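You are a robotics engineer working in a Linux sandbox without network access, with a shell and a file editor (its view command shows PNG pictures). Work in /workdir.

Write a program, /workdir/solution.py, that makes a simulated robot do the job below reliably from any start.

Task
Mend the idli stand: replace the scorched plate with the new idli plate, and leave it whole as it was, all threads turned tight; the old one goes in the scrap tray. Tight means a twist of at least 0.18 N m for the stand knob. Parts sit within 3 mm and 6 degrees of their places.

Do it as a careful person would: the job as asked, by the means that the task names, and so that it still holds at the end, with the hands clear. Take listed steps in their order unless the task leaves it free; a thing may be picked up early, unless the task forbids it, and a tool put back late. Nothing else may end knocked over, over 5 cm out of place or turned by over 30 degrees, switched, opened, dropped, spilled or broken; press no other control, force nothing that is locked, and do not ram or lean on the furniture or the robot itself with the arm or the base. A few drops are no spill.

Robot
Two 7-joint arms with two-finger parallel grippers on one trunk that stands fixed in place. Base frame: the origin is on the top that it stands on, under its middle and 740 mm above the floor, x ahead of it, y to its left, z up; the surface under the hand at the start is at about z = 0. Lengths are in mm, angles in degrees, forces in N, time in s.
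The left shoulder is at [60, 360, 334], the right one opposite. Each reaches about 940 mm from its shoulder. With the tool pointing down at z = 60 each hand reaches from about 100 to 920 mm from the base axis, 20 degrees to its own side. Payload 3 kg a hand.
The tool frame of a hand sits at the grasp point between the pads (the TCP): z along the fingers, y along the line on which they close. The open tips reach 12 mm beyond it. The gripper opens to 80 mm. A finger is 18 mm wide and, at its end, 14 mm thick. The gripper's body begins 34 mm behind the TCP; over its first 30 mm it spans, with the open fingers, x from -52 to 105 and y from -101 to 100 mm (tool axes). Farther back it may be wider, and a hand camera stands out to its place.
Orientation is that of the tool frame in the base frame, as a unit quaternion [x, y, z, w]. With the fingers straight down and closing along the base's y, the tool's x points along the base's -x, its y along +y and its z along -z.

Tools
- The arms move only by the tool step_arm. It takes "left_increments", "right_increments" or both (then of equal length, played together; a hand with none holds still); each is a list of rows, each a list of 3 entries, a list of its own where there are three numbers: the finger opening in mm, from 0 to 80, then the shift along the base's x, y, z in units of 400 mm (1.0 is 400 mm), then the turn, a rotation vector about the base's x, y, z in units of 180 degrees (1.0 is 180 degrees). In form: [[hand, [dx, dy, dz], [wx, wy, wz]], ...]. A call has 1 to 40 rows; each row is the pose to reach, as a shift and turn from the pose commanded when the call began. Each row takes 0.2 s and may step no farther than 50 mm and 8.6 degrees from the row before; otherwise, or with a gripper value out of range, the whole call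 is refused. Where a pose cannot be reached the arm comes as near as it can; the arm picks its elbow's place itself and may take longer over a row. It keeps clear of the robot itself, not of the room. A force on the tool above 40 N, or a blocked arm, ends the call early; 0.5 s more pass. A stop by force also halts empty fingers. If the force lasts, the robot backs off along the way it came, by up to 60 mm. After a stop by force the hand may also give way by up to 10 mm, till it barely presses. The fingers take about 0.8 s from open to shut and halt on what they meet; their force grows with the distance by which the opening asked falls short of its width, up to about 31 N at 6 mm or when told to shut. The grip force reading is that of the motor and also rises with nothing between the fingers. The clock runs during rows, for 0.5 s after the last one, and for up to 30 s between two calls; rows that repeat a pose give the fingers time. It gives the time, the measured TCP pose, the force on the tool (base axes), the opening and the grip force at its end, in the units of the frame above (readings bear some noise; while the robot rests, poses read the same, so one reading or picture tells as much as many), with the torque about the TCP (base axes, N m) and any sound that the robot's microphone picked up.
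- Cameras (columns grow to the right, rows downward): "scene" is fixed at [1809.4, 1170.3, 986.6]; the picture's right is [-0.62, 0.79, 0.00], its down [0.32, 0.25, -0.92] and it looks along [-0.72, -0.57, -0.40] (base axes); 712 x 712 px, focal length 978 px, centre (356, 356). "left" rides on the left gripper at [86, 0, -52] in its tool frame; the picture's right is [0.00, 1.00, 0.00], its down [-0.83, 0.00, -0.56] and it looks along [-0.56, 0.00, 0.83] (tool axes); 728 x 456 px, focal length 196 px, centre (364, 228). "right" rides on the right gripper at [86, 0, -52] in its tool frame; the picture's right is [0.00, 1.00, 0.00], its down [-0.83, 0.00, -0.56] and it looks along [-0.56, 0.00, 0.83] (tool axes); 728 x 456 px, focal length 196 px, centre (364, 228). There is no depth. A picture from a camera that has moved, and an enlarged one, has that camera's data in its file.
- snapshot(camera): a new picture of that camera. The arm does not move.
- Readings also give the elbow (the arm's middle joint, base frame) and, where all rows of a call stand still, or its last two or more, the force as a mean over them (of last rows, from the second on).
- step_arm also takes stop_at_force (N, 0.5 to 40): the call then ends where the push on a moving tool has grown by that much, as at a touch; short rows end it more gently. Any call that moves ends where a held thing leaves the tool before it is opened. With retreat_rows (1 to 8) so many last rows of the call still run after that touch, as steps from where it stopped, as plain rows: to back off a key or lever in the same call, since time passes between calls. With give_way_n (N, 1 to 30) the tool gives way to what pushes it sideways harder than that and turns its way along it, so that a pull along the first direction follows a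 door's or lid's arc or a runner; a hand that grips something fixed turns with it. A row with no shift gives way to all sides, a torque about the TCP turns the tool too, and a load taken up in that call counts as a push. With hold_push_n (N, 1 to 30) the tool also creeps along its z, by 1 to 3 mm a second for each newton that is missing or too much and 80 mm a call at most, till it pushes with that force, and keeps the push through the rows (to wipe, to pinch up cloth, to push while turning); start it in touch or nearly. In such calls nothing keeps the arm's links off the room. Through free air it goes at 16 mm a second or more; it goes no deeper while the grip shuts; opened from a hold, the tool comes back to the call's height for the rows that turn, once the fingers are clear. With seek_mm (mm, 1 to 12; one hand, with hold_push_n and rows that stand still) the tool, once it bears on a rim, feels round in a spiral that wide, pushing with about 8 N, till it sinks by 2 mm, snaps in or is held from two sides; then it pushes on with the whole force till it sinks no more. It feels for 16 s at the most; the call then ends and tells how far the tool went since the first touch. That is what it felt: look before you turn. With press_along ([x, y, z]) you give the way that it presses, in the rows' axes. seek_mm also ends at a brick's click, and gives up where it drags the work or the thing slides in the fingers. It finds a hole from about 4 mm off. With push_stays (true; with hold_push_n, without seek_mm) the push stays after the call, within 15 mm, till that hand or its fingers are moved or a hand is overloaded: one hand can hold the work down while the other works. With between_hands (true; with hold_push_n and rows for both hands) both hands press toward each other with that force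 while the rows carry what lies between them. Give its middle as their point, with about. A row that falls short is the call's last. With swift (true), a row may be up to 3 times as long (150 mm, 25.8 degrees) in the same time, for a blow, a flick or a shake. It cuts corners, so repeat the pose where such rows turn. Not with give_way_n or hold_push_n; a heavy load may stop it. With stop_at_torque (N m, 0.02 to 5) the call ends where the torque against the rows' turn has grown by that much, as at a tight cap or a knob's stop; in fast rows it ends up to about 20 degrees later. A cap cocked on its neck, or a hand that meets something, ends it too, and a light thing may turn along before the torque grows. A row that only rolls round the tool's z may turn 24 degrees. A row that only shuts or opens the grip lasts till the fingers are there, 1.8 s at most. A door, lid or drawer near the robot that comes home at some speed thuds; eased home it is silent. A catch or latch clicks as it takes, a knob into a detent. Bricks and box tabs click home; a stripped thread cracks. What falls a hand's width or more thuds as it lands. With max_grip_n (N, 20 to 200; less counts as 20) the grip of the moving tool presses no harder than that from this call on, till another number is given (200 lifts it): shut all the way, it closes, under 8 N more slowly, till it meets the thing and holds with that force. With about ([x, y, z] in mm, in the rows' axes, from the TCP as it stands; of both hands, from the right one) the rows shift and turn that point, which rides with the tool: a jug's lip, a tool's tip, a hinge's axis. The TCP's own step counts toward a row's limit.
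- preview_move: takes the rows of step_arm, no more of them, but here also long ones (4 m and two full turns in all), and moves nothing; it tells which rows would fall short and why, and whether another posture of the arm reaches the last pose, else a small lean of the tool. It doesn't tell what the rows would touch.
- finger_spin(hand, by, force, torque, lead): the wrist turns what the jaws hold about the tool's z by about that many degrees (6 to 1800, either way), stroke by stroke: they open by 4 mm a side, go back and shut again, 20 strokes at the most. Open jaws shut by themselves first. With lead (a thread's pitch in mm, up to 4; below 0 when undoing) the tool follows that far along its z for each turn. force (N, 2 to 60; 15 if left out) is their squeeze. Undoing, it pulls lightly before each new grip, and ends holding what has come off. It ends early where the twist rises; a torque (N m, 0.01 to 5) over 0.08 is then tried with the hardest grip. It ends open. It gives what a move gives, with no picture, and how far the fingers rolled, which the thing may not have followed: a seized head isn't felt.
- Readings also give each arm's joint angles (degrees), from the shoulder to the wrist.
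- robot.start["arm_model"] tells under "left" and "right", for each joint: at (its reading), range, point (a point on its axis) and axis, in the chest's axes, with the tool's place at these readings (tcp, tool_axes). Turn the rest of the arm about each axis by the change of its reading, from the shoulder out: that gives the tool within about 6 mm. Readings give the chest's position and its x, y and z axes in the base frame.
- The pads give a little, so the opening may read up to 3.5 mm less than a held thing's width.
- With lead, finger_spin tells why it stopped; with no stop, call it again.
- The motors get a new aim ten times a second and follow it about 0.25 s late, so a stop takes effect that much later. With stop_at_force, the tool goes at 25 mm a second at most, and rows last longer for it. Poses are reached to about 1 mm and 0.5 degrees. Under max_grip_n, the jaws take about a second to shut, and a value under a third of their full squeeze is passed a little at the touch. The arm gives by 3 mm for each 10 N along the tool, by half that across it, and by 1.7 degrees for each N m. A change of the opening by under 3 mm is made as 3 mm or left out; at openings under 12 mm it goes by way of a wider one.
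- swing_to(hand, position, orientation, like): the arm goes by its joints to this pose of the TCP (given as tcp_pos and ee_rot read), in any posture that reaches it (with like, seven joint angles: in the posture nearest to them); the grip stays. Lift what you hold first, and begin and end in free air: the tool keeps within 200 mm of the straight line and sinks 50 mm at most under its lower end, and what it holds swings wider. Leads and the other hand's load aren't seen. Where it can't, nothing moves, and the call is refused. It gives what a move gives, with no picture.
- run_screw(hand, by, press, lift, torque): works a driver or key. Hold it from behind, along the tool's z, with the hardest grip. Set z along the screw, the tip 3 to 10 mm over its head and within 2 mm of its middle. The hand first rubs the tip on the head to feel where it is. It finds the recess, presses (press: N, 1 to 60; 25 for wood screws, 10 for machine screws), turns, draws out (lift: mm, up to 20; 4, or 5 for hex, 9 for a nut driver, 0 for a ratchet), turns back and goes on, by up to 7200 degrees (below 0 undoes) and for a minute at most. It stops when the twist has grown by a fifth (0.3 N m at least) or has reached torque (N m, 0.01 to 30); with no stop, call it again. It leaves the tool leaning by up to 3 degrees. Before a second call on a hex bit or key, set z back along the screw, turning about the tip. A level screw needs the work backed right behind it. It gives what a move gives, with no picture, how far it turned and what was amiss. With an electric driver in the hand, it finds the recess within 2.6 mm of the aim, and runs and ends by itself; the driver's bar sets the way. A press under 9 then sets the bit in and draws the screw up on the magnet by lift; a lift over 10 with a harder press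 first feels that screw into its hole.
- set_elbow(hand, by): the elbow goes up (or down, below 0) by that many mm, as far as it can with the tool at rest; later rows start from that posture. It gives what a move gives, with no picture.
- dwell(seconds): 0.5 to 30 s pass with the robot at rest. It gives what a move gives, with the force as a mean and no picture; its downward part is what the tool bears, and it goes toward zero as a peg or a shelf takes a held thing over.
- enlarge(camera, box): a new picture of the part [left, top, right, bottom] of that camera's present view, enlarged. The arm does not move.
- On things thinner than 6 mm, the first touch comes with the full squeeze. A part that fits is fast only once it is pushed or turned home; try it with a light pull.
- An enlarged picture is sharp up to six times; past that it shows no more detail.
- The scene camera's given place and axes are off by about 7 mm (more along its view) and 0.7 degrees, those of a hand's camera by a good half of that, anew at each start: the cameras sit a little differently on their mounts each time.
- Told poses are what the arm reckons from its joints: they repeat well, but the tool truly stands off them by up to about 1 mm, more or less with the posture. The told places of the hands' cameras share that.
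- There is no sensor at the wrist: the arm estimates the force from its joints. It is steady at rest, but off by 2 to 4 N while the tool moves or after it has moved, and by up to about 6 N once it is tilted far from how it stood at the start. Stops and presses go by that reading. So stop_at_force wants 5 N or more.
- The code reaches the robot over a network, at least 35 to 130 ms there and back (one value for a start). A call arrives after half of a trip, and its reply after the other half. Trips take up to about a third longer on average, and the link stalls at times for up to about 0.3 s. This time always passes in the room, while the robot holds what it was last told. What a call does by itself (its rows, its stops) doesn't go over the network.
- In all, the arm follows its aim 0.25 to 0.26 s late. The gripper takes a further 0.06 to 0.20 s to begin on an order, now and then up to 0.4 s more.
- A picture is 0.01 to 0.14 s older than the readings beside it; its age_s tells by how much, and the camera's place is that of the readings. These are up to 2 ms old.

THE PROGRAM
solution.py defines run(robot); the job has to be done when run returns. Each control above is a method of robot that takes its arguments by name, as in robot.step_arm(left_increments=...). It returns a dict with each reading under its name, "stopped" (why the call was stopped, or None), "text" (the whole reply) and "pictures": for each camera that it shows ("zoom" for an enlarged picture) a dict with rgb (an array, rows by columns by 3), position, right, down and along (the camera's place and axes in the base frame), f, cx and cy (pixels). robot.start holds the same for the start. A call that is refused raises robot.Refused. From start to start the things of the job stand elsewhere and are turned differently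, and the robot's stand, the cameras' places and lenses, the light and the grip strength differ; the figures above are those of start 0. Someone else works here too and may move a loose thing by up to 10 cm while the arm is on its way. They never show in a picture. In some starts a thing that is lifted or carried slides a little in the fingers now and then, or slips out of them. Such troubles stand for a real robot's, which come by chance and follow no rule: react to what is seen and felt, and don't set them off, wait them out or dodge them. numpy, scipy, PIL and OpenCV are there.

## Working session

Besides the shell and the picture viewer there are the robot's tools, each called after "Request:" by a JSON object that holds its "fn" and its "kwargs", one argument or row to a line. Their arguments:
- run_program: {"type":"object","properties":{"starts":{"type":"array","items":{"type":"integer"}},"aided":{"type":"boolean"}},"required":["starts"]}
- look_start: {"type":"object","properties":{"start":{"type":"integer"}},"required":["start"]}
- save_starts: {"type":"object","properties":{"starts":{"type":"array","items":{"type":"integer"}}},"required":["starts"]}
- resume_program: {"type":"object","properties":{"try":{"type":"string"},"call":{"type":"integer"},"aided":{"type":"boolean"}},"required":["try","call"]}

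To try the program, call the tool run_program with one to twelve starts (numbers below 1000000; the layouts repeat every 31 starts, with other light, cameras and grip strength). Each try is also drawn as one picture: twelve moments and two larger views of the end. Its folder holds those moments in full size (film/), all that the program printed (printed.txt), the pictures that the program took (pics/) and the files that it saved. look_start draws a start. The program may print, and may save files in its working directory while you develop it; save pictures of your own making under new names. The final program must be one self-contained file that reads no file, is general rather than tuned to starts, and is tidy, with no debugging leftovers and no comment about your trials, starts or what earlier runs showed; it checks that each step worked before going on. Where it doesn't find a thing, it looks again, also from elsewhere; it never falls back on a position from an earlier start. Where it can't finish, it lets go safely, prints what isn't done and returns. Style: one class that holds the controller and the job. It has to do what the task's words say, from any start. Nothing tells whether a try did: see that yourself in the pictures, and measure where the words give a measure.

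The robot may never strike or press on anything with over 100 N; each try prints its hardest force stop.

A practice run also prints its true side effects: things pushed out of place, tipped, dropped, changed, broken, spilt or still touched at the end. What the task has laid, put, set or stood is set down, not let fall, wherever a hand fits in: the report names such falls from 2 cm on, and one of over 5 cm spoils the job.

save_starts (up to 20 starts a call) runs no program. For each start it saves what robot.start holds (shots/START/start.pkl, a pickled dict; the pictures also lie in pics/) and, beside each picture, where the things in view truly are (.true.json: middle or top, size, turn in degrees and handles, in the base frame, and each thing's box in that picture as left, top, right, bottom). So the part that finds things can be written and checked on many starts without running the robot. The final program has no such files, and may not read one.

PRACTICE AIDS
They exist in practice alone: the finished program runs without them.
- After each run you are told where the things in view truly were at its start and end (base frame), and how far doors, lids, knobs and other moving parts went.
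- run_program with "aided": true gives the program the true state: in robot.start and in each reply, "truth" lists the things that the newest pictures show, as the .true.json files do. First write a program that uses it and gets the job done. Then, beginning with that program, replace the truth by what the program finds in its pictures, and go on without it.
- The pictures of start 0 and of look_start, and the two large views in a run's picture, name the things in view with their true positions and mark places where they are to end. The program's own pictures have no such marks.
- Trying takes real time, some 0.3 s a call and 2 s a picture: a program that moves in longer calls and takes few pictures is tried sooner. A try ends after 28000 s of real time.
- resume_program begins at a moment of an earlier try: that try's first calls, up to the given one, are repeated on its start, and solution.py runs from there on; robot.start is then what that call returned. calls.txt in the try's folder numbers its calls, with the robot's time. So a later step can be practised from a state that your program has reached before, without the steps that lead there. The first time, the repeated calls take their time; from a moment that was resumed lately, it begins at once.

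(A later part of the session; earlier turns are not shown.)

View /workdir/runs/078_start18/film.png

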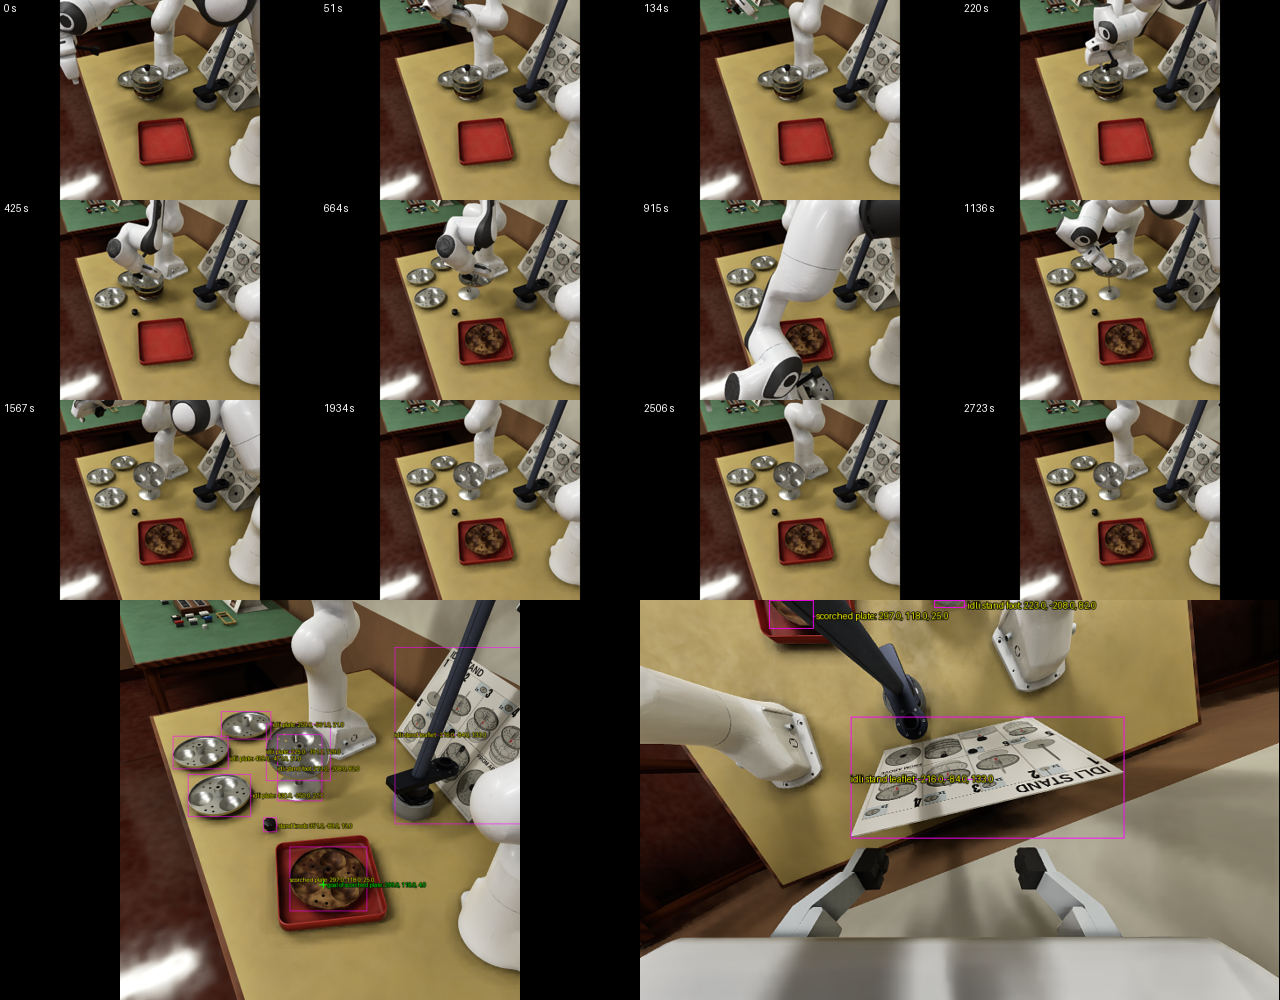

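```bash
cd /workdir && wc -l src.py && sed -n 1,330p src.py
```

```text
1698 src.py
"""Mend the idli stand: swap its scorched plate for the new one and screw the knob tight again.

Lengths are in mm and angles in degrees; poses are 4 x 4 matrices in the base frame.
A step that goes wrong raises RuntimeError, upon which the robot looks round and tries it again.
"""
import itertools

import cv2
import numpy as np
from scipy.optimize import least_squares
from scipy.spatial.transform import Rotation

SIDE = {'left': 1, 'right': -1}
DOWN = np.diag([-1.0, 1.0, -1.0])

# The parts; heights count from the underside of each.
PLATE_RADIUS, FACE_TOP, RIM_TOP, HUB_BOTTOM, HUB_TOP = 80, 13.8, 22, 12, 42
LEVELS, FIRST_SEAT, SPACING, STAGGER, ROD_TOP = 4, 18, 30, 60, 164
KNOB_RADIUS, NECK_RADIUS, KNOB_HEIGHT, KNOB_SEAT = 14.4, 9.7, 26, 150
THREAD_LENGTH, THREAD_ANGLE = 6, 6 * 360
TRAY_SIZE, TRAY_FLOOR, TRAY_TOP = 210, 4, 28
HUB_WIDTH, KNOB_WIDTH, EDGE_WIDTH = (18, 24), (23, 36), (0.7, 14)  # the least and most that the shut fingers read on each

# The way of working.
LEAN = 42           # a hand on a hub leans so far that the rod passes in front of it
LOWEST_ON_ROD = 66.7  # any lower, and the rod's tip meets the camera's bracket
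UPRIGHT_CAMERA = 34  # at this lean the hand's camera looks straight down
PAD_MIDDLE, GRIP_DEPTH, KNOB_GRIP = 3, 6, 17
ROLLS = 75, 45, 22.5  # how far the wrist rolls either way on the knob: the most that it has room for
TIPPING = 50, -30   # from one lean to the other the hand turns a knob on the table by nearly a quarter
SCOOP = 44          # banked so far, the open hand gets one fingertip down to the table
WIGGLE = 25         # turning the knob so far on the rod's tip lets it slip on
HOVER, HIGH = 220, 380
KNOB_ROOM = 45      # bare table round a place for the knob
TALLEST = 280       # height granted to whatever else stands on the table
FARTHEST = 780      # a wall may stand behind the table: the hand goes no farther ahead
HUB_SHUT = 12       # this opening squeezes a hub fully, but leaves the rod free if the plate slips out
PUSH = 15           # N on the knob, so that the table holds the stand against the twist
TIGHT = 0.32        # N m, with a margin over the 0.18 asked for
NIP = 7.5           # the last of the thread is taken in turns of this size
BEARING_ANGLE = 300  # screwed on so far, the knob bears the stand
CREEP = 5           # the round foot creeps about so far with the knob that is run off
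MOST_STEPS, MOST_TROUBLES = 60, 10
CELL, MAP_HALF, SURVEYED = 5, 900, 650  # the map's grid and half width; how far from the middle things are looked for
STAND, KNOB, NEW, SCORCHED = 'stand', 'knob', 'new plate', 'scorched plate'

# Balls (x, y, z, radius) that fill the hand and wrist, in the tool frame.
HAND_BALLS = np.array([(0, y, -62, 32) for y in (-72, -36, 0, 36, 72)]
                      + [(93, 0, -69, 22), (55, 0, -84, 12), (-40, 0, -66, 22),
                         (0, 0, -115, 46), (0, 0, -160, 48), (0, 0, -215, 50)], float)


def turn(axis, degrees):
    return Rotation.from_rotvec(np.multiply.outer(degrees, np.eye(3)['xyz'.index(axis)]), degrees=True).as_matrix()


def rotvec(rotation):
    return Rotation.from_matrix(rotation).as_rotvec(degrees=True)


def pose(position=(0, 0, 0), rotation=np.eye(3)):
    """A pose, or a stack of them."""
    T = np.zeros(np.broadcast_shapes(np.shape(position)[:-1], np.shape(rotation)[:-2]) + (4, 4))
    T[..., :3, :3], T[..., :3, 3], T[..., 3, 3] = rotation, position, 1
    return T


def tool_pose(position, yaw, lean, bank=0):
    """The fingers point down; the hand then leans toward `yaw` from them, or banks to the right of that."""
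    return pose(position, turn('z', yaw) @ turn('y', lean) @ turn('x', bank) @ DOWN)


def scoop_pose(side, out=71, z=48, bank=SCOOP):
    """The hand banked toward +x, with the finger of one side below the other."""
    return tool_pose((out, 0, z), 90 * side, 0, bank * side)


def transfers(source, goals, turns, leans, yaws=np.arange(-180, 180, 15)):
    """All pairs of a grip at the source and a drop at a goal, with the first and the last lean."""
    yaw, goal, twist = (a.ravel() for a in np.meshgrid(yaws, np.arange(len(goals)), turns))
    return np.stack([tool_pose(source, yaw, leans[0]), tool_pose(np.array(goals)[goal], yaw + twist, leans[-1])], 1)


def nudge(v):
    return pose(v[:3], Rotation.from_rotvec(v[3:], degrees=True).as_matrix())


def at_height(T, z):
    T = T.copy()
    T[..., 2, 3] = z
    return T


def apply(T, points):
    """Points given in a frame, or in each of a stack of frames, as points of the base frame."""
    shift = T[:3, 3] if T.ndim == 2 else T[..., None, :3, 3]
    return np.asarray(points, float) @ np.swapaxes(T[..., :3, :3], -1, -2) + shift


def apart(A, B):
    return np.linalg.norm(A[..., :2, 3] - B[..., :2, 3], axis=-1)


def alike(A, B):
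    return apart(A, B) < 50 and abs(A - B)[:3, :3].max() < 0.3


def yaw_of(T):
    return np.degrees(np.arctan2(-T[..., 0, 1], T[..., 1, 1]))


def heading_of(vector):
    return np.degrees(np.arctan2(vector[..., 1], vector[..., 0]))


def tilt_of(T):
    return np.degrees(np.arccos(np.clip(T[2, 2], -1, 1)))


def wrap(angle, period=360):
    return (angle + period / 2) % period - period / 2


def polar(radius, angle):
    return np.stack([radius * np.cos(np.radians(angle)), radius * np.sin(np.radians(angle))], -1)


def spread(points, gap):
    """Those of the points, taken in their order, that keep a gap from each other."""
    kept = []
    while len(points):
        kept.append(points[0])
        points = points[np.linalg.norm(points - points[0], axis=1) > gap]
    return kept


def outline(circles):
    """Points and outward normals on level circles given as (x, y, z, radius, count)."""
    points, normals = [], []
    for x, y, z, radius, count in circles:
        normals.append(np.c_[polar(1, (np.arange(count) + 0.5) * 360 / count), np.zeros(count)])
        points.append([x, y, z] + radius * normals[-1])
    return np.vstack(points), np.vstack(normals)


CUPS = [(*polar(46, a), FACE_TOP, 28.5, 30) for a in (0, 120, 240)]
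HOLES = [(*polar(r, a + b), FACE_TOP, 3.28, 10)
         for a in (60, 180, 300) for r, b in ((45, 0), (62, -9.75), (62, 9.75))]
RIM = [(0, 0, RIM_TOP, PLATE_RADIUS, 48), (0, 0, RIM_TOP, PLATE_RADIUS - 1.5, 24)]
HUB = [(0, 0, HUB_TOP, 11, 16), (0, 0, HUB_TOP, 4.65, 8)]
FACE, FLAT, PLATE = outline(CUPS + HOLES), outline(CUPS + HOLES + RIM), outline(CUPS + HOLES + RIM + HUB)
UNDERSIDE = outline(CUPS + HOLES + [(0, 0, FACE_TOP, 78.3, 48), (0, 0, FACE_TOP, 79.7, 24), (0, 0, FACE_TOP, 5.5, 24)])
RIM_UNDERSIDE = outline([(0, 0, HUB_BOTTOM, PLATE_RADIUS, 24)])[0]
OVERTURN = pose((0, 0, FACE_TOP + HUB_BOTTOM), turn('x', 180))  # puts a plate's underside where its face was
KNOB_PARTS = (outline([(0, 0, -7.5, KNOB_RADIUS, 24), (0, 0, 7, KNOB_RADIUS, 24), (0, 0, 9, 1, 4)])[0],
              outline([(0, 0, -17, NECK_RADIUS, 24), (0, 0, -7.5, NECK_RADIUS, 24)])[0])
KNOB_RESTS = ([pose((0, 0, 17)), pose((0, 0, 9), turn('x', 180))]  # upright, upside down, and on its side
              + [pose((0, 0, KNOB_RADIUS), turn('z', a) @ turn('y', 90)) for a in range(0, 360, 10)])
FOOT = outline([(0, 0, 2, 60.5, 90)])
MIDDLE = pose((300, 0, 0))
SIDESTEPS = pose(np.vstack([(0, 0, 0), outline([(0, 0, 0, 1.4, 6), (0, 0, 0, 2.8, 10)])[0]]))  # to feel for a bore's middle

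# The middles of balls of 20 mm radius that fill what is carried, from the TCP.
NO_LOAD, KNOB_LOAD = np.zeros((0, 3)), np.array([(0, 0, -10)])
PLATE_LOAD, HANGING_LOAD = outline([(0, 0, -20, 60, 8)])[0], outline([(0, 0, -180, 100, 8)])[0]

AHEAD = {hand: tool_pose((500, 260 * side, 480), 0, 0) for hand, side in SIDE.items()}
ASIDE = {hand: tool_pose((280, 740 * side, 480), 60 * side, 0) for hand, side in SIDE.items()}
PARKED = {hand: tool_pose((100, 1020 * side, 420), 86 * side, 0) for hand, side in SIDE.items()}


class IdliStandMender:
    def __init__(self, robot):
        self.robot = robot
        self.readings = dict(robot.start)
        self.opening = dict.fromkeys(SIDE, 80)
        self.arms = {hand: {key: np.array(value, float) for key, value in robot.start['arm_model'][hand].items()}
                     for hand in SIDE}
        self.chest = pose(robot.start['chest position'], np.transpose(robot.start['chest axes']))
        self.camera_error = {hand: np.eye(4) for hand in SIDE}
        self.calibrated = set()
        self.blank_view = {}
        for hand in SIDE:
            view = self.as_view(hand, robot.start['pictures'][hand])
            self.blank_view[hand] = dict(view, camera=np.linalg.inv(self.tcp(hand)) @ view['camera'])
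        self.table_colour = {}
        self.free = self.tall_distance = None
        self.stand = self.top = self.tray = None   # the stand's foot, its top plate, the scrap tray
        self.home = None                           # the top plate's first pose
        self.put_backs = 0                         # tries at taking the stand back there
        self.stack = ['plate %d' % (level + 1) for level in range(LEVELS)]
        self.wanted = list(self.stack)
        self.yaws = []                             # the lowest plate's yaw, as each plate of the stack implied it
        self.lag = 0                               # how far the foot has turned without its plates
        self.count = None                          # plates on the stand when it was last seen
        self.top_scorched = False
        self.screwed = THREAD_ANGLE                # how far the knob is turned onto its thread; None while it is off
        self.knob_hemmed_in = False                # plates are being taken off to get at the knob
        self.twist_reached = None
        self.inspected = False
        self.missing = None                        # the thing that is in the hand, or lost
        self.blocked = []
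        self.lying = {}                            # name: pose, of the loose things on the table
        self.hand = None                           # the hand at work
        self.refuge = None                         # tool pose in which what is held can be set down
        self.cruise = HOVER                        # the height at which the present route is travelled

    # ------------------------------------------------------------------ moving

    def call(self, control, **arguments):
        reply = getattr(self.robot, control)(**arguments)
        self.readings.update(reply)
        return reply

    def tcp(self, hand):
        return pose(self.readings[hand + '_tcp_pos'], Rotation.from_quat(self.readings[hand + '_ee_rot']).as_matrix())

    def rows(self, hand, poses):
        here = self.tcp(hand)
        return {hand + '_increments': [[self.opening[hand], ((T[:3, 3] - here[:3, 3]) / 400).tolist(),
                                        (rotvec(T[:3, :3] @ here[:3, :3].T) / 180).tolist()] for T in poses]}

    def between(self, hand, A, B, share, arc=True):
        """The pose part way from A to B, on a line that is straight or that bends round the shoulder."""
        position = A[..., :3, 3] + share * (B[..., :3, 3] - A[..., :3, 3])
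        if arc:
            shoulder = self.shoulder(hand)
            a, b, line = ((spot[..., :2] - shoulder) @ [1, 1j] for spot in (A[..., 3], B[..., 3], position))
            bend = a * (b / a) ** share
            position[..., :2] = shoulder + polar(np.maximum(abs(line), np.minimum(abs(bend), 300)), np.angle(bend, deg=True))
        whole = rotvec(B[..., :3, :3] @ np.swapaxes(A[..., :3, :3], -1, -2))
        return pose(position, Rotation.from_rotvec(share * whole, degrees=True).as_matrix() @ A[..., :3, :3])

    def move(self, goal, step=45, arc=False, touch=None, slack=15):
        """Ease the working hand to a pose; with `touch` (N), return whether it met something."""
        hand, start = self.hand, self.tcp(self.hand)
        samples = np.array([self.between(hand, start, goal, s, arc)[:3, 3] for s in np.linspace(0, 1, 21)])
        length = 20 * np.linalg.norm(np.diff(samples, axis=0), axis=1).max()
        angle = np.linalg.norm(rotvec(goal[:3, :3] @ start[:3, :3].T))
        count = int(max(length / step, angle / 8.2) * np.pi / 2) + 1
        poses = [self.between(hand, start, goal, np.sin(np.pi / 2 * (i + 1) / count) ** 2, arc) for i in range(count)]
        options = {'stop_at_force': touch} if touch else {}
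        for first in range(0, count, 40):
            stopped = self.call('step_arm', **self.rows(hand, poses[first:first + 40]), **options)['stopped']
            if stopped and touch and 'force on the tool' in stopped:
                return True
            if stopped:
                raise RuntimeError('the %s hand %s' % (hand, stopped))
        if np.linalg.norm(self.tcp(hand)[:3, 3] - goal[:3, 3]) > slack:
            raise RuntimeError('the %s hand fell short of its goal' % hand)
        return False

    def settle(self, goal):
        """Take out what error is left after a move in free air."""
        for _ in range(3):
            self.call('dwell', seconds=0.5)
            miss = np.linalg.inv(goal) @ self.tcp(self.hand)
            if np.linalg.norm(miss[:3, 3]) < 0.4 and np.linalg.norm(rotvec(miss[:3, :3])) < 0.3:
                return
            self.move(goal)

    def lift(self, z, **options):
        return self.move(at_height(self.tcp(self.hand), z), **options)

    def cross(self, goal, step=30):
        """Go over to hover above a pose, at the height that the route calls for."""
        if self.tcp(self.hand)[2, 3] < self.cruise - 10:
            self.lift(self.cruise, step=step)
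        self.move(at_height(goal, self.cruise), step, arc=True)
        if self.cruise > HOVER:
            self.lift(HOVER, step=step)
        self.call('dwell', seconds=0.5)

    def in_reach(self, poses):
        return 'every row is in reach' in self.robot.preview_move(**self.rows(self.hand, poses))['text']

    def ways_up(self, z):
        """Ways from here to a height: straight up, then the roomiest that turn first and veer to the table's middle."""
        here = self.tcp(self.hand)
        yield [at_height(here, z)]
        yaw, share = (a.ravel() for a in np.meshgrid(np.arange(-90, 91, 15), (0, 0.3, 0.6, 1)))
        turned = pose(here[:3, 3], turn('z', yaw) @ here[:3, :3])
        goals = pose(np.outer(share, (MIDDLE - here)[:3, 3] * (1, 1, 0))) @ at_height(turned, z)
        ways = np.stack([turned, at_height(turned, max(here[2, 3], HOVER - 20)), goals], 1)
        joints, merit = np.tile(self.readings[self.hand + '_joint angles'], (len(ways), 1)), -abs(yaw) / 5 - 20 * share
        for T in ways.swapaxes(0, 1):
            joints, margin = self.track(self.hand, joints, T, 8)
            merit += margin
        yield from ways[np.argsort(-merit)[:20]]

    def rise(self, z):
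        """Take the empty hand up, keeping clear of the robot."""
        way = next(filter(self.in_reach, self.ways_up(z)), None)
        if way is not None:
            for T in way:
                self.move(T, 35)
        elif self.tcp(self.hand)[2, 3] < HOVER - 25 or not self.swing_to(AHEAD[self.hand]):
            self.lift(z, step=35)

    def set_fingers(self, opening):
        self.opening[self.hand] = opening
        self.call('step_arm', **self.rows(self.hand, [self.tcp(self.hand)]))

    def roll(self, angle, step, **options):
        """Turn the tool about its own axis, clockwise as seen from behind; return how far it got."""
        start, count = self.tcp(self.hand), int(abs(angle) / step) + 1
        poses = [start @ pose(rotation=turn('z', angle * (i + 1) / count)) for i in range(count)]
        poses = [start] * (3 if 'hold_push_n' in options else 0) + poses
        stopped = self.call('step_arm', **self.rows(self.hand, poses), **options)['stopped']
        if stopped:
            raise RuntimeError('the %s hand %s' % (self.hand, stopped))
        return rotvec(start[:3, :3].T @ self.tcp(self.hand)[:3, :3])[2]

    def holds(self, width):
        return width[0] < self.readings[self.hand + '_gripper_width'] < width[1]

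    def check_held(self, width, name):
        if not self.holds(width):
            raise RuntimeError('the %s has slipped out' % name)

    def swing_to(self, goal, joints=None):
        """Go to a pose by the joints; return whether there is such a way."""
        if joints is None:
            options, margin = self.postures(self.hand, goal[None])
            joints = options[0, margin[0].argmax()]
        way = self.forward(self.hand, np.linspace(self.readings[self.hand + '_joint angles'], joints, 12))[0]
        ahead = (apply(way, HAND_BALLS[:, :3])[..., 0] + HAND_BALLS[:, 3]).max(1)
        if ahead.max() > max(FARTHEST, ahead[0]):
            return False
        try:
```

```bash
cd /workdir && sed -n 330,720p src.py
```

```text
        try:
            reply = self.call('swing_to', hand=self.hand, position=goal[:3, 3].tolist(), like=joints.tolist(),
                              orientation=Rotation.from_matrix(goal[:3, :3]).as_quat().tolist())
        except self.robot.Refused:
            return False
        if reply['stopped']:
            raise RuntimeError('the %s hand %s' % (self.hand, reply['stopped']))
        return True

    def swing(self, hand, goal, joints=None):
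        """Take an empty hand up and over to a pose high above the table; return whether it got there."""
        self.hand = hand
        if apart(self.tcp(hand), PARKED[hand]) < 50:
            self.move(ASIDE[hand], arc=True)
        if self.tcp(hand)[2, 3] < HIGH - 10:
            self.rise(HIGH)
        return self.swing_to(goal, joints) or self.swing_to(AHEAD[hand]) and self.swing_to(goal, joints)

    def park(self, hand):
        """Stretch an arm out to its side, clear of the table and of the other arm."""
        if apart(self.tcp(hand), PARKED[hand]) > 20:
            if not self.swing(hand, ASIDE[hand]):
                raise RuntimeError('the %s arm cannot get out of the way' % hand)
            self.move(PARKED[hand], arc=True)

    def take_turn(self, hand):
        self.park(next(other for other in SIDE if other != hand))
        self.hand = hand

    # ------------------------------------------------------------------ planning

    def shoulder(self, hand):
        return apply(self.chest, self.arms[hand]['point'][0])[:2]

    def forward(self, hand, joints):
        """Tool poses, and the joints' points and axes, for rows of joint angles."""
        arm, T = self.arms[hand], np.tile(self.chest, (len(joints), 1, 1))
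        points, axes = [], []
        for angle, point, axis in zip((joints - arm['at']).T, arm['point'], arm['axis']):
            points.append(T[:, :3, :3] @ point + T[:, :3, 3])
            axes.append(T[:, :3, :3] @ axis)
            rotation = Rotation.from_rotvec(np.outer(angle, axis), degrees=True).as_matrix()
            T = T @ pose(point - rotation @ point, rotation)
        return T @ pose(arm['tcp'], arm['tool_axes'].T), np.stack(points, 1), np.stack(axes, 1)

    def track(self, hand, joints, goals, rounds=3, load=NO_LOAD):
        """Lead the joints to the goals as the arm would; return them with the margin that is left."""
        low, high = self.arms[hand]['range'].T
        for left in range(rounds, -1, -1):
            T, points, axes = self.forward(hand, joints)
            miss = np.c_[(goals[:, :3, 3] - T[:, :3, 3]) / 300,
                         np.radians(rotvec(goals[:, :3, :3] @ T[:, :3, :3].transpose(0, 2, 1)))]
            if left:
                J = np.dstack([np.cross(axes, T[:, None, :3, 3] - points) / 300, axes])
                change = np.degrees(J @ np.linalg.solve(J.transpose(0, 2, 1) @ J + 0.003 * np.eye(6), miss[..., None]))
                change = change[..., 0] / np.maximum(1, abs(change).max(1) / 30)
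                joints = np.clip(joints + change, low, high)
        margin = np.minimum(self.clearance(hand, T, points, axes, load), 3 * np.minimum(joints - low, high - joints).min(1))
        return joints, np.where(np.linalg.norm(miss, axis=1) < 0.01, np.minimum(margin, 45), -99)

    def clearance(self, hand, T, points, axes, load):
        """Least distance of the arm and its load from the robot and from what stands about."""
        def beside(start, end, radius):
            line = np.subtract(end, start)
            share = np.clip((balls - start) @ line / (line @ line), 0, 1)
            return np.linalg.norm(balls - start - share[..., None] * line, axis=-1) - radius

        def over(distance, top):
            return np.hypot(np.maximum(distance, 0), np.maximum(balls[..., 2] - top, 0))

        elbow, wrist = points[:, 3], points[:, 4]
        forearm = wrist - axes[:, 4] * np.sum((wrist - elbow) * axes[:, 4], 1, keepdims=True)
        arm = [(points[:, 1] + points[:, 2]) / 2, points[:, 2], elbow + 45 * axes[:, 3], elbow - 45 * axes[:, 3],
               0.7 * forearm + 0.3 * wrist, 0.35 * forearm + 0.65 * wrist, wrist + 55 * axes[:, 5], wrist - 55 * axes[:, 5]]
        balls = np.concatenate([np.stack(arm, 1), apply(T, HAND_BALLS[:, :3]), load + T[:, None, :3, 3]], 1)
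        radii = np.r_[np.full(len(arm), 58), HAND_BALLS[:, 3], np.full(len(load), 20)]
        x, y = self.shoulder(hand)
        own_base = np.minimum(beside((x + 24, y, 0), (x + 24, y, 340), 81), beside((x - 56, y, 350), (x + 56, y, 350), 66))
        own_base[:, :5] = np.inf
        trunk = [beside((0, 0, 110), (-190, 0, 1000), 18), beside((-80, 0, 0), (30, 0, 0), 89)]
        other_arm = [beside((x + 24, -y, 0), (x + 24, -y, 340), 81), beside((x - 56, -y, 350), (x + 56, -y, 350), 100),
                     beside((x, -y, 334), (x, -1.5 * y, 620), 80)]
        gaps = np.min([own_base, *trunk, *other_arm], 0)
        guarded = np.arange(len(radii)) < len(arm) + len(HAND_BALLS)  # what the robot keeps clear of itself by itself
        gaps = [np.maximum(gaps, guarded * (gaps + radii + 25) / 2), FARTHEST - balls[..., 0]]
        if self.tall_distance is not None:
            gaps.append(over(self.from_tall(balls), TALLEST))
            away = np.linalg.norm(balls[..., :2] - self.stand[:2, 3], axis=-1)
            stand = np.minimum(over(away - PLATE_RADIUS, self.seat(len(self.stack) - 1) + RIM_TOP), over(away - 15, ROD_TOP))
            gaps.append(np.where(((apart(T, self.stand) > 30) & (len(load) == 0))[:, None], stand, np.inf))
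        return (np.min(gaps, 0) - radii).min(1)

    def from_tall(self, points):
        """How far points are from the nearest tall thing, as seen from above."""
        cell = np.clip((points[..., :2] + MAP_HALF) // CELL, 0, 2 * MAP_HALF // CELL).astype(int)
        return self.tall_distance[cell[..., 1], cell[..., 0]]

    def from_robot(self, spots):
        """How far spots of the table are from the trunk or the nearer shoulder."""
        return np.linalg.norm(spots[:, None] - [(0, 0), *map(self.shoulder, SIDE)], axis=2).min(1)

    def postures(self, hand, goals, swivels=(0, -30, 30, -60, 60)):
        """For each goal, postures with the elbow swung aside by about those angles, and their margins."""
        side, swivel = SIDE[hand], np.tile(swivels, len(goals))
        goals = np.repeat(goals, len(swivels), 0)
        bearing = heading_of(goals[:, :2, 3] - 210 * goals[:, :2, 2] - self.shoulder(hand))
        seeds = np.tile([0.0, 10, 0, 115, 0, 60, 0], (len(goals), 1))
        seeds[:, 0], seeds[:, 2] = -side * (bearing + swivel), 0.8 * side * swivel
        seeds[:, 6] = wrap(side * (yaw_of(goals) - bearing) + 45) - 45
        joints, margin = self.track(hand, seeds, goals, 25)
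        return joints.reshape(-1, len(swivels), 7), (margin - abs(joints[:, 2]) / 10).reshape(-1, len(swivels))

    def legs(self, hand, grip, drop, roll):
        """The way from the grip to the drop and up from there, as (tool pose, whether the load is carried across).

        The rolls on the knob allow for the stand's creeping toward the other arm; a tilted plate tips the hand.
        """
        def rolled(T):
            return [T @ pose(rotation=turn('z', a)) for a in (roll / 2, roll, 0, -roll / 2, -roll, 0)]

        over_grip, over_drop = at_height(grip, self.cruise), at_height(drop, self.cruise)
        crept = pose((*polar(roll / 10, heading_of(self.shoulder(hand) * (1, -1) - self.stand[:2, 3])), roll / 10)) @ drop
        way = [(T, False) for T in (rolled(grip) if roll and apart(grip, self.stand).max() < 30 else [])]
        for name, plate in self.lying.items():
            if name != KNOB and 8 < tilt_of(plate) < 90 and apart(grip, plate).max() < 40:
                tipped = self.hub_grip(plate, grip, GRIP_DEPTH)
                way.append((tipped, False))
                way += [(self.between(hand, pose((0, 0, 60)) @ tipped, over_grip, s), False) for s in (0, 0.3, 0.7)]
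        way += [(self.between(hand, grip, over_grip, s), False) for s in (0.5, 1)]
        way += [(self.between(hand, over_grip, over_drop, s), True) for s in np.arange(1, 11) / 10]
        way += [(self.between(hand, over_drop, drop, s), False) for s in (0.5, 1)]
        way += [(T, False) for T in (rolled(crept) if roll and apart(drop, self.stand).max() < 30 else [])]
        return way + [(over_drop, False), (at_height(drop, HIGH), False)]

    def routes(self, pairs, load, roll):
        """The pairs of grip and drop that an arm has a clear way for, best first, as (hand, joints, grip, drop)."""
        found = []
        grips, index = np.unique(pairs[:, 0], axis=0, return_inverse=True)
        for hand in SIDE:
            joints, margin = self.postures(hand, grips)
            pair, posture = np.nonzero(((margin > 0) & (margin >= np.sort(margin, 1)[:, -2:-1]))[index.ravel()])
            if not len(pair):
                continue
            grip, drop = pairs[pair, 0], pairs[pair, 1]
            joints, margin = self.track(hand, joints[index.ravel()[pair], posture], grip, 0)
            for T, carried in self.legs(hand, grip, drop, roll):
                alive = margin > 0
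                if alive.any():
                    joints[alive], left = self.track(hand, joints[alive], T[alive], load=load if carried else NO_LOAD)
                    margin[alive] = np.minimum(margin[alive], left)
            effort = apart(grip, drop) + abs(wrap(yaw_of(drop) - yaw_of(grip))) + 2 * abs(joints[:, 2]) + abs(joints[:, 4])
            merit = margin - effort / 30 + 4 * (hand == self.hand)
            found += [(merit[i], hand, joints[i], grip[i], drop[i]) for i in np.nonzero(margin > 0)[0]]
        return [route[1:] for route in sorted(found, key=lambda route: -route[0])]

    def set_out(self, choices, load=NO_LOAD, roll=0, heights=(HOVER, HIGH)):
        """Choose a route that the arm confirms and hover over its far end; return (grip, drop), or None.

        The choices are stacks of such pairs; they and the heights to travel at come in order of preference.
        """
        for self.cruise, pairs in itertools.product(heights, filter(len, choices)):
            failed = []
            for hand, joints, grip, drop in self.routes(pairs, load, roll):
                if any(sum(other == hand and alike(end, T) for other, T in failed) > 1 for end in (grip, drop)):
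                    continue
                self.take_turn(hand)
                way = [T for T, _ in self.legs(hand, grip, drop, roll)][::-1] + [grip]
                if not self.swing(hand, way[0], joints):
                    failed.append((hand, drop))
                elif not self.in_reach(way):
                    failed.append((hand, grip if self.in_reach(way[:len(way) // 2]) else drop))
                else:
                    self.lift(self.cruise)
                    self.call('dwell', seconds=0.5)
                    return grip, drop
                if len(failed) > 12:
                    break
        return None

    def stopovers(self, spots, goal, lean, load, roll=0):
        """Those of the spots from which the arms have the most ways on to the goal."""
        if not len(spots):
            return spots
        self.cruise = HOVER
        pairs = np.concatenate([transfers(spot, [goal], (-60, 0, 60), [lean], np.arange(-180, 180, 30)) for spot in spots])
        starts = [grip[:3, 3] for _, _, grip, _ in self.routes(pairs, load, roll)]
        spots, counts = np.unique(np.reshape(starts, (-1, 3)), axis=0, return_counts=True)
        return spots[counts > counts.max(initial=0) / 3]

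    def room(self, points, handled=None):
        """How far points of the table are from the things on it, but for the one being handled."""
        taken = [(self.tray, 0.65 * TRAY_SIZE)] + [(T, 20) for T in self.blocked]
        taken += [] if handled == STAND else [(self.stand, PLATE_RADIUS + 25)]
        taken += [(T, 40 if name == KNOB else PLATE_RADIUS + self.overlap(T))
                  for name, T in self.lying.items() if name != handled]
        return np.min([np.linalg.norm(points[..., :2] - T[:2, 3], axis=-1) - size for T, size in taken], 0)

    def has_room(self, poses, handled):
        """For each tool pose, whether a hand that comes so low keeps off the other things."""
        balls, radii = apply(poses, HAND_BALLS[:, :3]), HAND_BALLS[:, 3]
        return ((self.room(balls, handled) > radii) | (balls[..., 2] - radii > HUB_TOP + 4)).all(-1)

    def with_room(self, pairs, handled):
        return pairs[self.has_room(pairs, handled).all(1)]

    # ------------------------------------------------------------------ seeing

    def as_view(self, hand, picture):
        told = pose(picture['position'], Rotation.from_matrix(
            np.transpose([picture['right'], picture['down'], picture['along']])).as_matrix())
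        return {'hand': hand, 'image': np.log(np.float32(picture['rgb']) + 20), 'f': picture['f'], 'told': told,
                'centre': np.array([picture['cx'], picture['cy']]) - 0.5, 'camera': told @ self.camera_error[hand]}

    def look(self, point=None, radius=None):
        """The working hand's view: all of it, or enlarged round a point; None if that is out of sight."""
        hand = self.hand
        if point is None:
            return self.as_view(hand, self.robot.snapshot(camera=hand)['pictures'][hand])
        view = self.blank_view[hand]
        view = dict(view, camera=self.tcp(hand) @ view['camera'] @ self.camera_error[hand])
        size = np.array(view['image'].shape[1::-1])
        if (abs(self.project(view, point) - size / 2) > size / 2).any():
            return None
        ring = np.clip(self.project(view, outline([(*point, radius, 16)])[0]), 0, size)
        half = size / 2 * np.clip((np.ptp(ring, axis=0) / size).max(), 1 / 6, 1)
        middle = np.clip((ring.min(0) + ring.max(0)) / 2, half, size - half)
        box = np.r_[middle - half, middle + half].round().astype(int).tolist()
        return self.as_view(hand, self.robot.enlarge(camera=hand, box=box)['pictures']['zoom'])

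    @staticmethod
    def project(view, points):
        local = apply(np.linalg.inv(view['camera']), points)
        return view['centre'] + view['f'] * local[..., :2] / np.maximum(local[..., 2:], 1e-3)

    @staticmethod
    def sample(image, pixels, how=cv2.INTER_LINEAR):
        return cv2.remap(image, np.float32(np.clip(pixels, -99, 9999)), None, how, borderValue=(np.nan,) * 4)

    def flatten(self, view, frame, half, step):
        """The picture as it lies on the xy plane of a frame, and the coordinates of its rows and columns."""
        ticks = np.arange(-round(half / step), round(half / step) + 1) * step
        x, y = np.meshgrid(ticks, ticks)
        blur = 0.4 * step * view['f'] / np.linalg.norm(view['camera'][:3, 3] - frame[:3, 3])
        pixels = self.project(view, apply(frame, np.dstack([x, y, 0 * x])))
        return self.sample(cv2.GaussianBlur(view['image'], (0, 0), blur), pixels), ticks

    @staticmethod
    def edges(image):
        """Gradients with their angle doubled, so that either contrast counts alike; and their noise level."""
        gradient = cv2.Sobel(image, -1, 1, 0) + 1j * cv2.Sobel(image, -1, 0, 1)
        field = (gradient ** 2).sum(2)
        return np.nan_to_num(field), np.nanmedian(np.r_[abs(field).ravel(), 0]) + 1e-4

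    def match(self, view, guess, reach, model, count=1, step=1.5):
        """The places near the guess, in its plane, where the model's outline lies best on edges."""
        points, normals = model
        frame = guess @ pose((0, 0, points[0, 2]))
        size = int(100 / step)
        flat, ticks = self.flatten(view, frame, reach + size * step, step)
        field, noise = self.edges(flat)
        field = field / (abs(field) + 6 * noise + 0.1)
        field = cv2.GaussianBlur(np.float32(np.dstack([field.real, field.imag])), (0, 0), 0.7)
        eye = apply(np.linalg.inv(frame), view['camera'][:3, 3])
        grow = eye[2] / (eye[2] - points[:, 2:] + points[0, 2])
        yaws = np.arange(-60, 60, 5) if model is FLAT else [0]
        scores = []
        for yaw in yaws:
            spots = eye[:2] + (points @ turn('z', yaw)[:2].T - eye[:2]) * grow
            column, row = np.clip(np.round(spots / step).astype(int) + size, 0, 2 * size).T
            way = (normals @ turn('z', yaw).T @ [1, 1j, 0]) ** 2
            kernel = np.zeros((2 * size + 1, 2 * size + 1, 2), np.float32)
            np.add.at(kernel, (row, column), np.c_[way.real, way.imag] / len(way))
            scores.append(cv2.matchTemplate(field, kernel, cv2.TM_CCORR))
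        scores, ticks, found = np.array(scores), ticks[size:-size], []
        for _ in range(count):
            k, row, column = np.unravel_index(scores.argmax(), scores.shape)
            found.append((scores.max(), guess @ pose((ticks[column], ticks[row], 0), turn('z', yaws[k]))))
            scores[:, np.hypot(ticks[:, None] - ticks[row], ticks - ticks[column]) < 60] = -1
        return found

    def fit(self, view, T, model, spans, freedom=6):
        """Draw the model's outline onto ever nearer edges; return its pose and the share that lies on one."""
        points, normals = model
        scale = view['f'] / np.linalg.norm(view['camera'][:3, 3] - T[:3, 3])
        field, noise = self.edges(cv2.GaussianBlur(view['image'], (0, 0), 0.8))
        field = np.float32(np.dstack([field.real, field.imag]))
        for span in spans:
            span = max(span * scale, 1.5)
            pixels = self.project(view, apply(T, points))
            along = self.project(view, apply(T, points + 0.01 * np.cross([0, 0, 1], normals))) - pixels
            across = along[:, ::-1] * [1, -1] / (np.linalg.norm(along, axis=1, keepdims=True) + 1e-12)
            offsets = np.arange(-span, span + 0.01, 0.2)
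            values = np.nan_to_num(self.sample(field, pixels[:, None] + offsets[:, None] * across[:, None], cv2.INTER_CUBIC))
            values = (values @ [1, 1j]) * np.conj(across @ [1, 1j])[:, None] ** 2
            inner = values.real[:, 1:-1]
            peaks = ((inner >= values.real[:, 2:]) & (inner > values.real[:, :-2]) & (inner > 3 * noise)
                     & (inner > abs(values.imag[:, 1:-1])))
            seen = peaks.any(1)
            if seen.sum() < 12:
                return T, 0
            best = (peaks * abs(inner) ** 0.25 * np.exp(-(offsets[1:-1] / span) ** 2)).argmax(1)
            targets = pixels + offsets[1:-1][best, None] * across

            def miss(v):
                moved = T @ nudge(np.pad(v, (0, 6 - freedom)))
                return np.sum((self.project(view, apply(moved, points[seen])) - targets[seen]) * across[seen], 1)

            result = least_squares(miss, np.zeros(freedom), loss='cauchy', f_scale=span / 4, max_nfev=12)
            T = T @ nudge(np.pad(result.x, (0, 6 - freedom)))
        return T, np.sum(abs(result.fun) < span / 2) / len(points)

    def find_plate(self, view, guess, reach, shifts=((0, 0), (8, 0), (-8, 0), (16, 0), (-16, 0))):
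        """The pose of a plate near the guess, or None; `shifts` are changes of height and pitch to try."""
        best, best_share = None, 0.33
        for rise, pitch in shifts if view else ():
            start = guess @ pose((0, 0, rise + HUB_TOP), turn('y', pitch)) @ pose((0, 0, -HUB_TOP))
            T = self.match(view, start, reach, FLAT)[0][1]
            T = self.fit(view, T, FACE, (5, 4, 3, 2, 1.5, 1))[0]
            T, share = self.fit(view, T, PLATE, (1, 0.7, 0.5))
            if share > best_share:
                best, best_share = T, share
            if share > 0.5:
                break
        return best

    def find_loose_plate(self, view, guess, reach):
        """As find_plate, for a plate on the table, which may lie upside down."""
        T = self.find_plate(view, guess @ OVERTURN if tilt_of(guess) > 90 else guess, reach)
        if T is not None and T[2, 3] > 10:
            face = self.fit(view, T, FACE, (3, 2, 1.5, 1, 0.7))[0]
            underside, share = self.fit(view, face, UNDERSIDE, (1, 0.7, 0.5))
            if share > self.fit(view, face, PLATE, (1, 0.7, 0.5))[1]:
                return underside @ OVERTURN
        return T

    def find_foot(self, view, guess, reach):
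        """The pose of the bare stand, by the change of colour round it where no loose plate covers that; or None."""
        if view is None:
            return None
        view = dict(view, image=self.chroma(view['image']))
        T = self.match(view, guess, reach, FOOT)[0][1]
        shown = np.ones(len(FOOT[0]), bool)
        for name, other in self.lying.items():
            shown &= (name == KNOB) | (apart(pose(apply(T, FOOT[0])), other) > PLATE_RADIUS + 3)
        if shown.mean() < 0.45:
            return None
        T, share = self.fit(view, T, [part[shown] for part in FOOT], (3, 2, 1.5), 2)
        return T if share > 0.55 else None

    def grey_spots(self, view):
        """Grey patches on the table that are round, dark and of the knob's size, as (likeness, pose)."""
        flat, ticks = self.flatten(view, at_height(MIDDLE, KNOB_RADIUS), SURVEYED + 50, 2.5)
        off = self.chroma(flat) - self.table_colour[view['hand']]
        grey, found = np.uint8((off[..., 1] > 0.3) & (off[..., 0] < 0.13)), []
        for contour in cv2.findContours(grey, cv2.RETR_EXTERNAL, cv2.CHAIN_APPROX_NONE)[0]:
            patch = cv2.drawContours(np.zeros_like(grey), [contour], 0, 1, -1)
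            spots = ticks[np.argwhere(patch)[:, ::-1]]
            if len(spots) > 20 and np.median(flat[patch > 0, 1]) < np.nanmedian(flat[..., 1]) - 0.3:
                radii = 2 * np.sqrt(np.linalg.eigvalsh(np.cov(spots.T)))
                found.append((1 - abs(radii / KNOB_RADIUS - 1).max(), pose((*MIDDLE[:2, 3] + spots.mean(0), 0))))
        return [spot for spot in found if spot[0] > 0.5]

    @staticmethod
    def slopes(image, blur):
        image = cv2.GaussianBlur(np.float32(image), (0, 0), blur)
        return np.nan_to_num(np.dstack([cv2.Sobel(image, -1, 1, 0), cv2.Sobel(image, -1, 0, 1)]))

    def find_knob(self, view, guess, reach):
        """The knob near the guess, by its dark silhouette: the spot under its head, with z along its axis; or None."""
        if view is None:
            return None
        for reach, step in ((reach, 1), (6, 0.4)):
            frame, size = pose(guess[:3, 3] + (0, 0, KNOB_RADIUS)), int(32 / step)
            flat, ticks = self.flatten(view, frame, reach + size * step, step)
            field = self.slopes(flat[..., :2].mean(2), 0.8) / step
            field /= np.linalg.norm(field, axis=2, keepdims=True) + 0.6
            eye, scores = (view['camera'] - frame)[:3, 3], []
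            for rest in KNOB_RESTS:
                silhouette = np.full((2 * size + 1, 2 * size + 1), 255, np.uint8)
                for part in KNOB_PARTS:
                    rays = apply(rest, part) - (0, 0, KNOB_RADIUS) - eye
                    spots = (eye - rays * eye[2] / rays[:, 2:])[:, :2] / step + size
                    cv2.fillConvexPoly(silhouette, cv2.convexHull(np.int32(16 * spots)), 0, shift=4)
                kernel = self.slopes(silhouette, 0.7)
                scores.append(cv2.matchTemplate(field, kernel / np.linalg.norm(kernel, axis=2).sum(), cv2.TM_CCORR))
            k, row, column = np.unravel_index(np.argmax(scores), np.shape(scores))
            guess = pose(guess[:3, 3] + (ticks[size + column], ticks[size + row], 0), KNOB_RESTS[k][:3, :3])
        if np.max(scores) < 0.5:
            return None
        return guess if k > 1 else pose(guess[:3, 3], turn('x', 180 * self.shows_bore(view, guess)))
```

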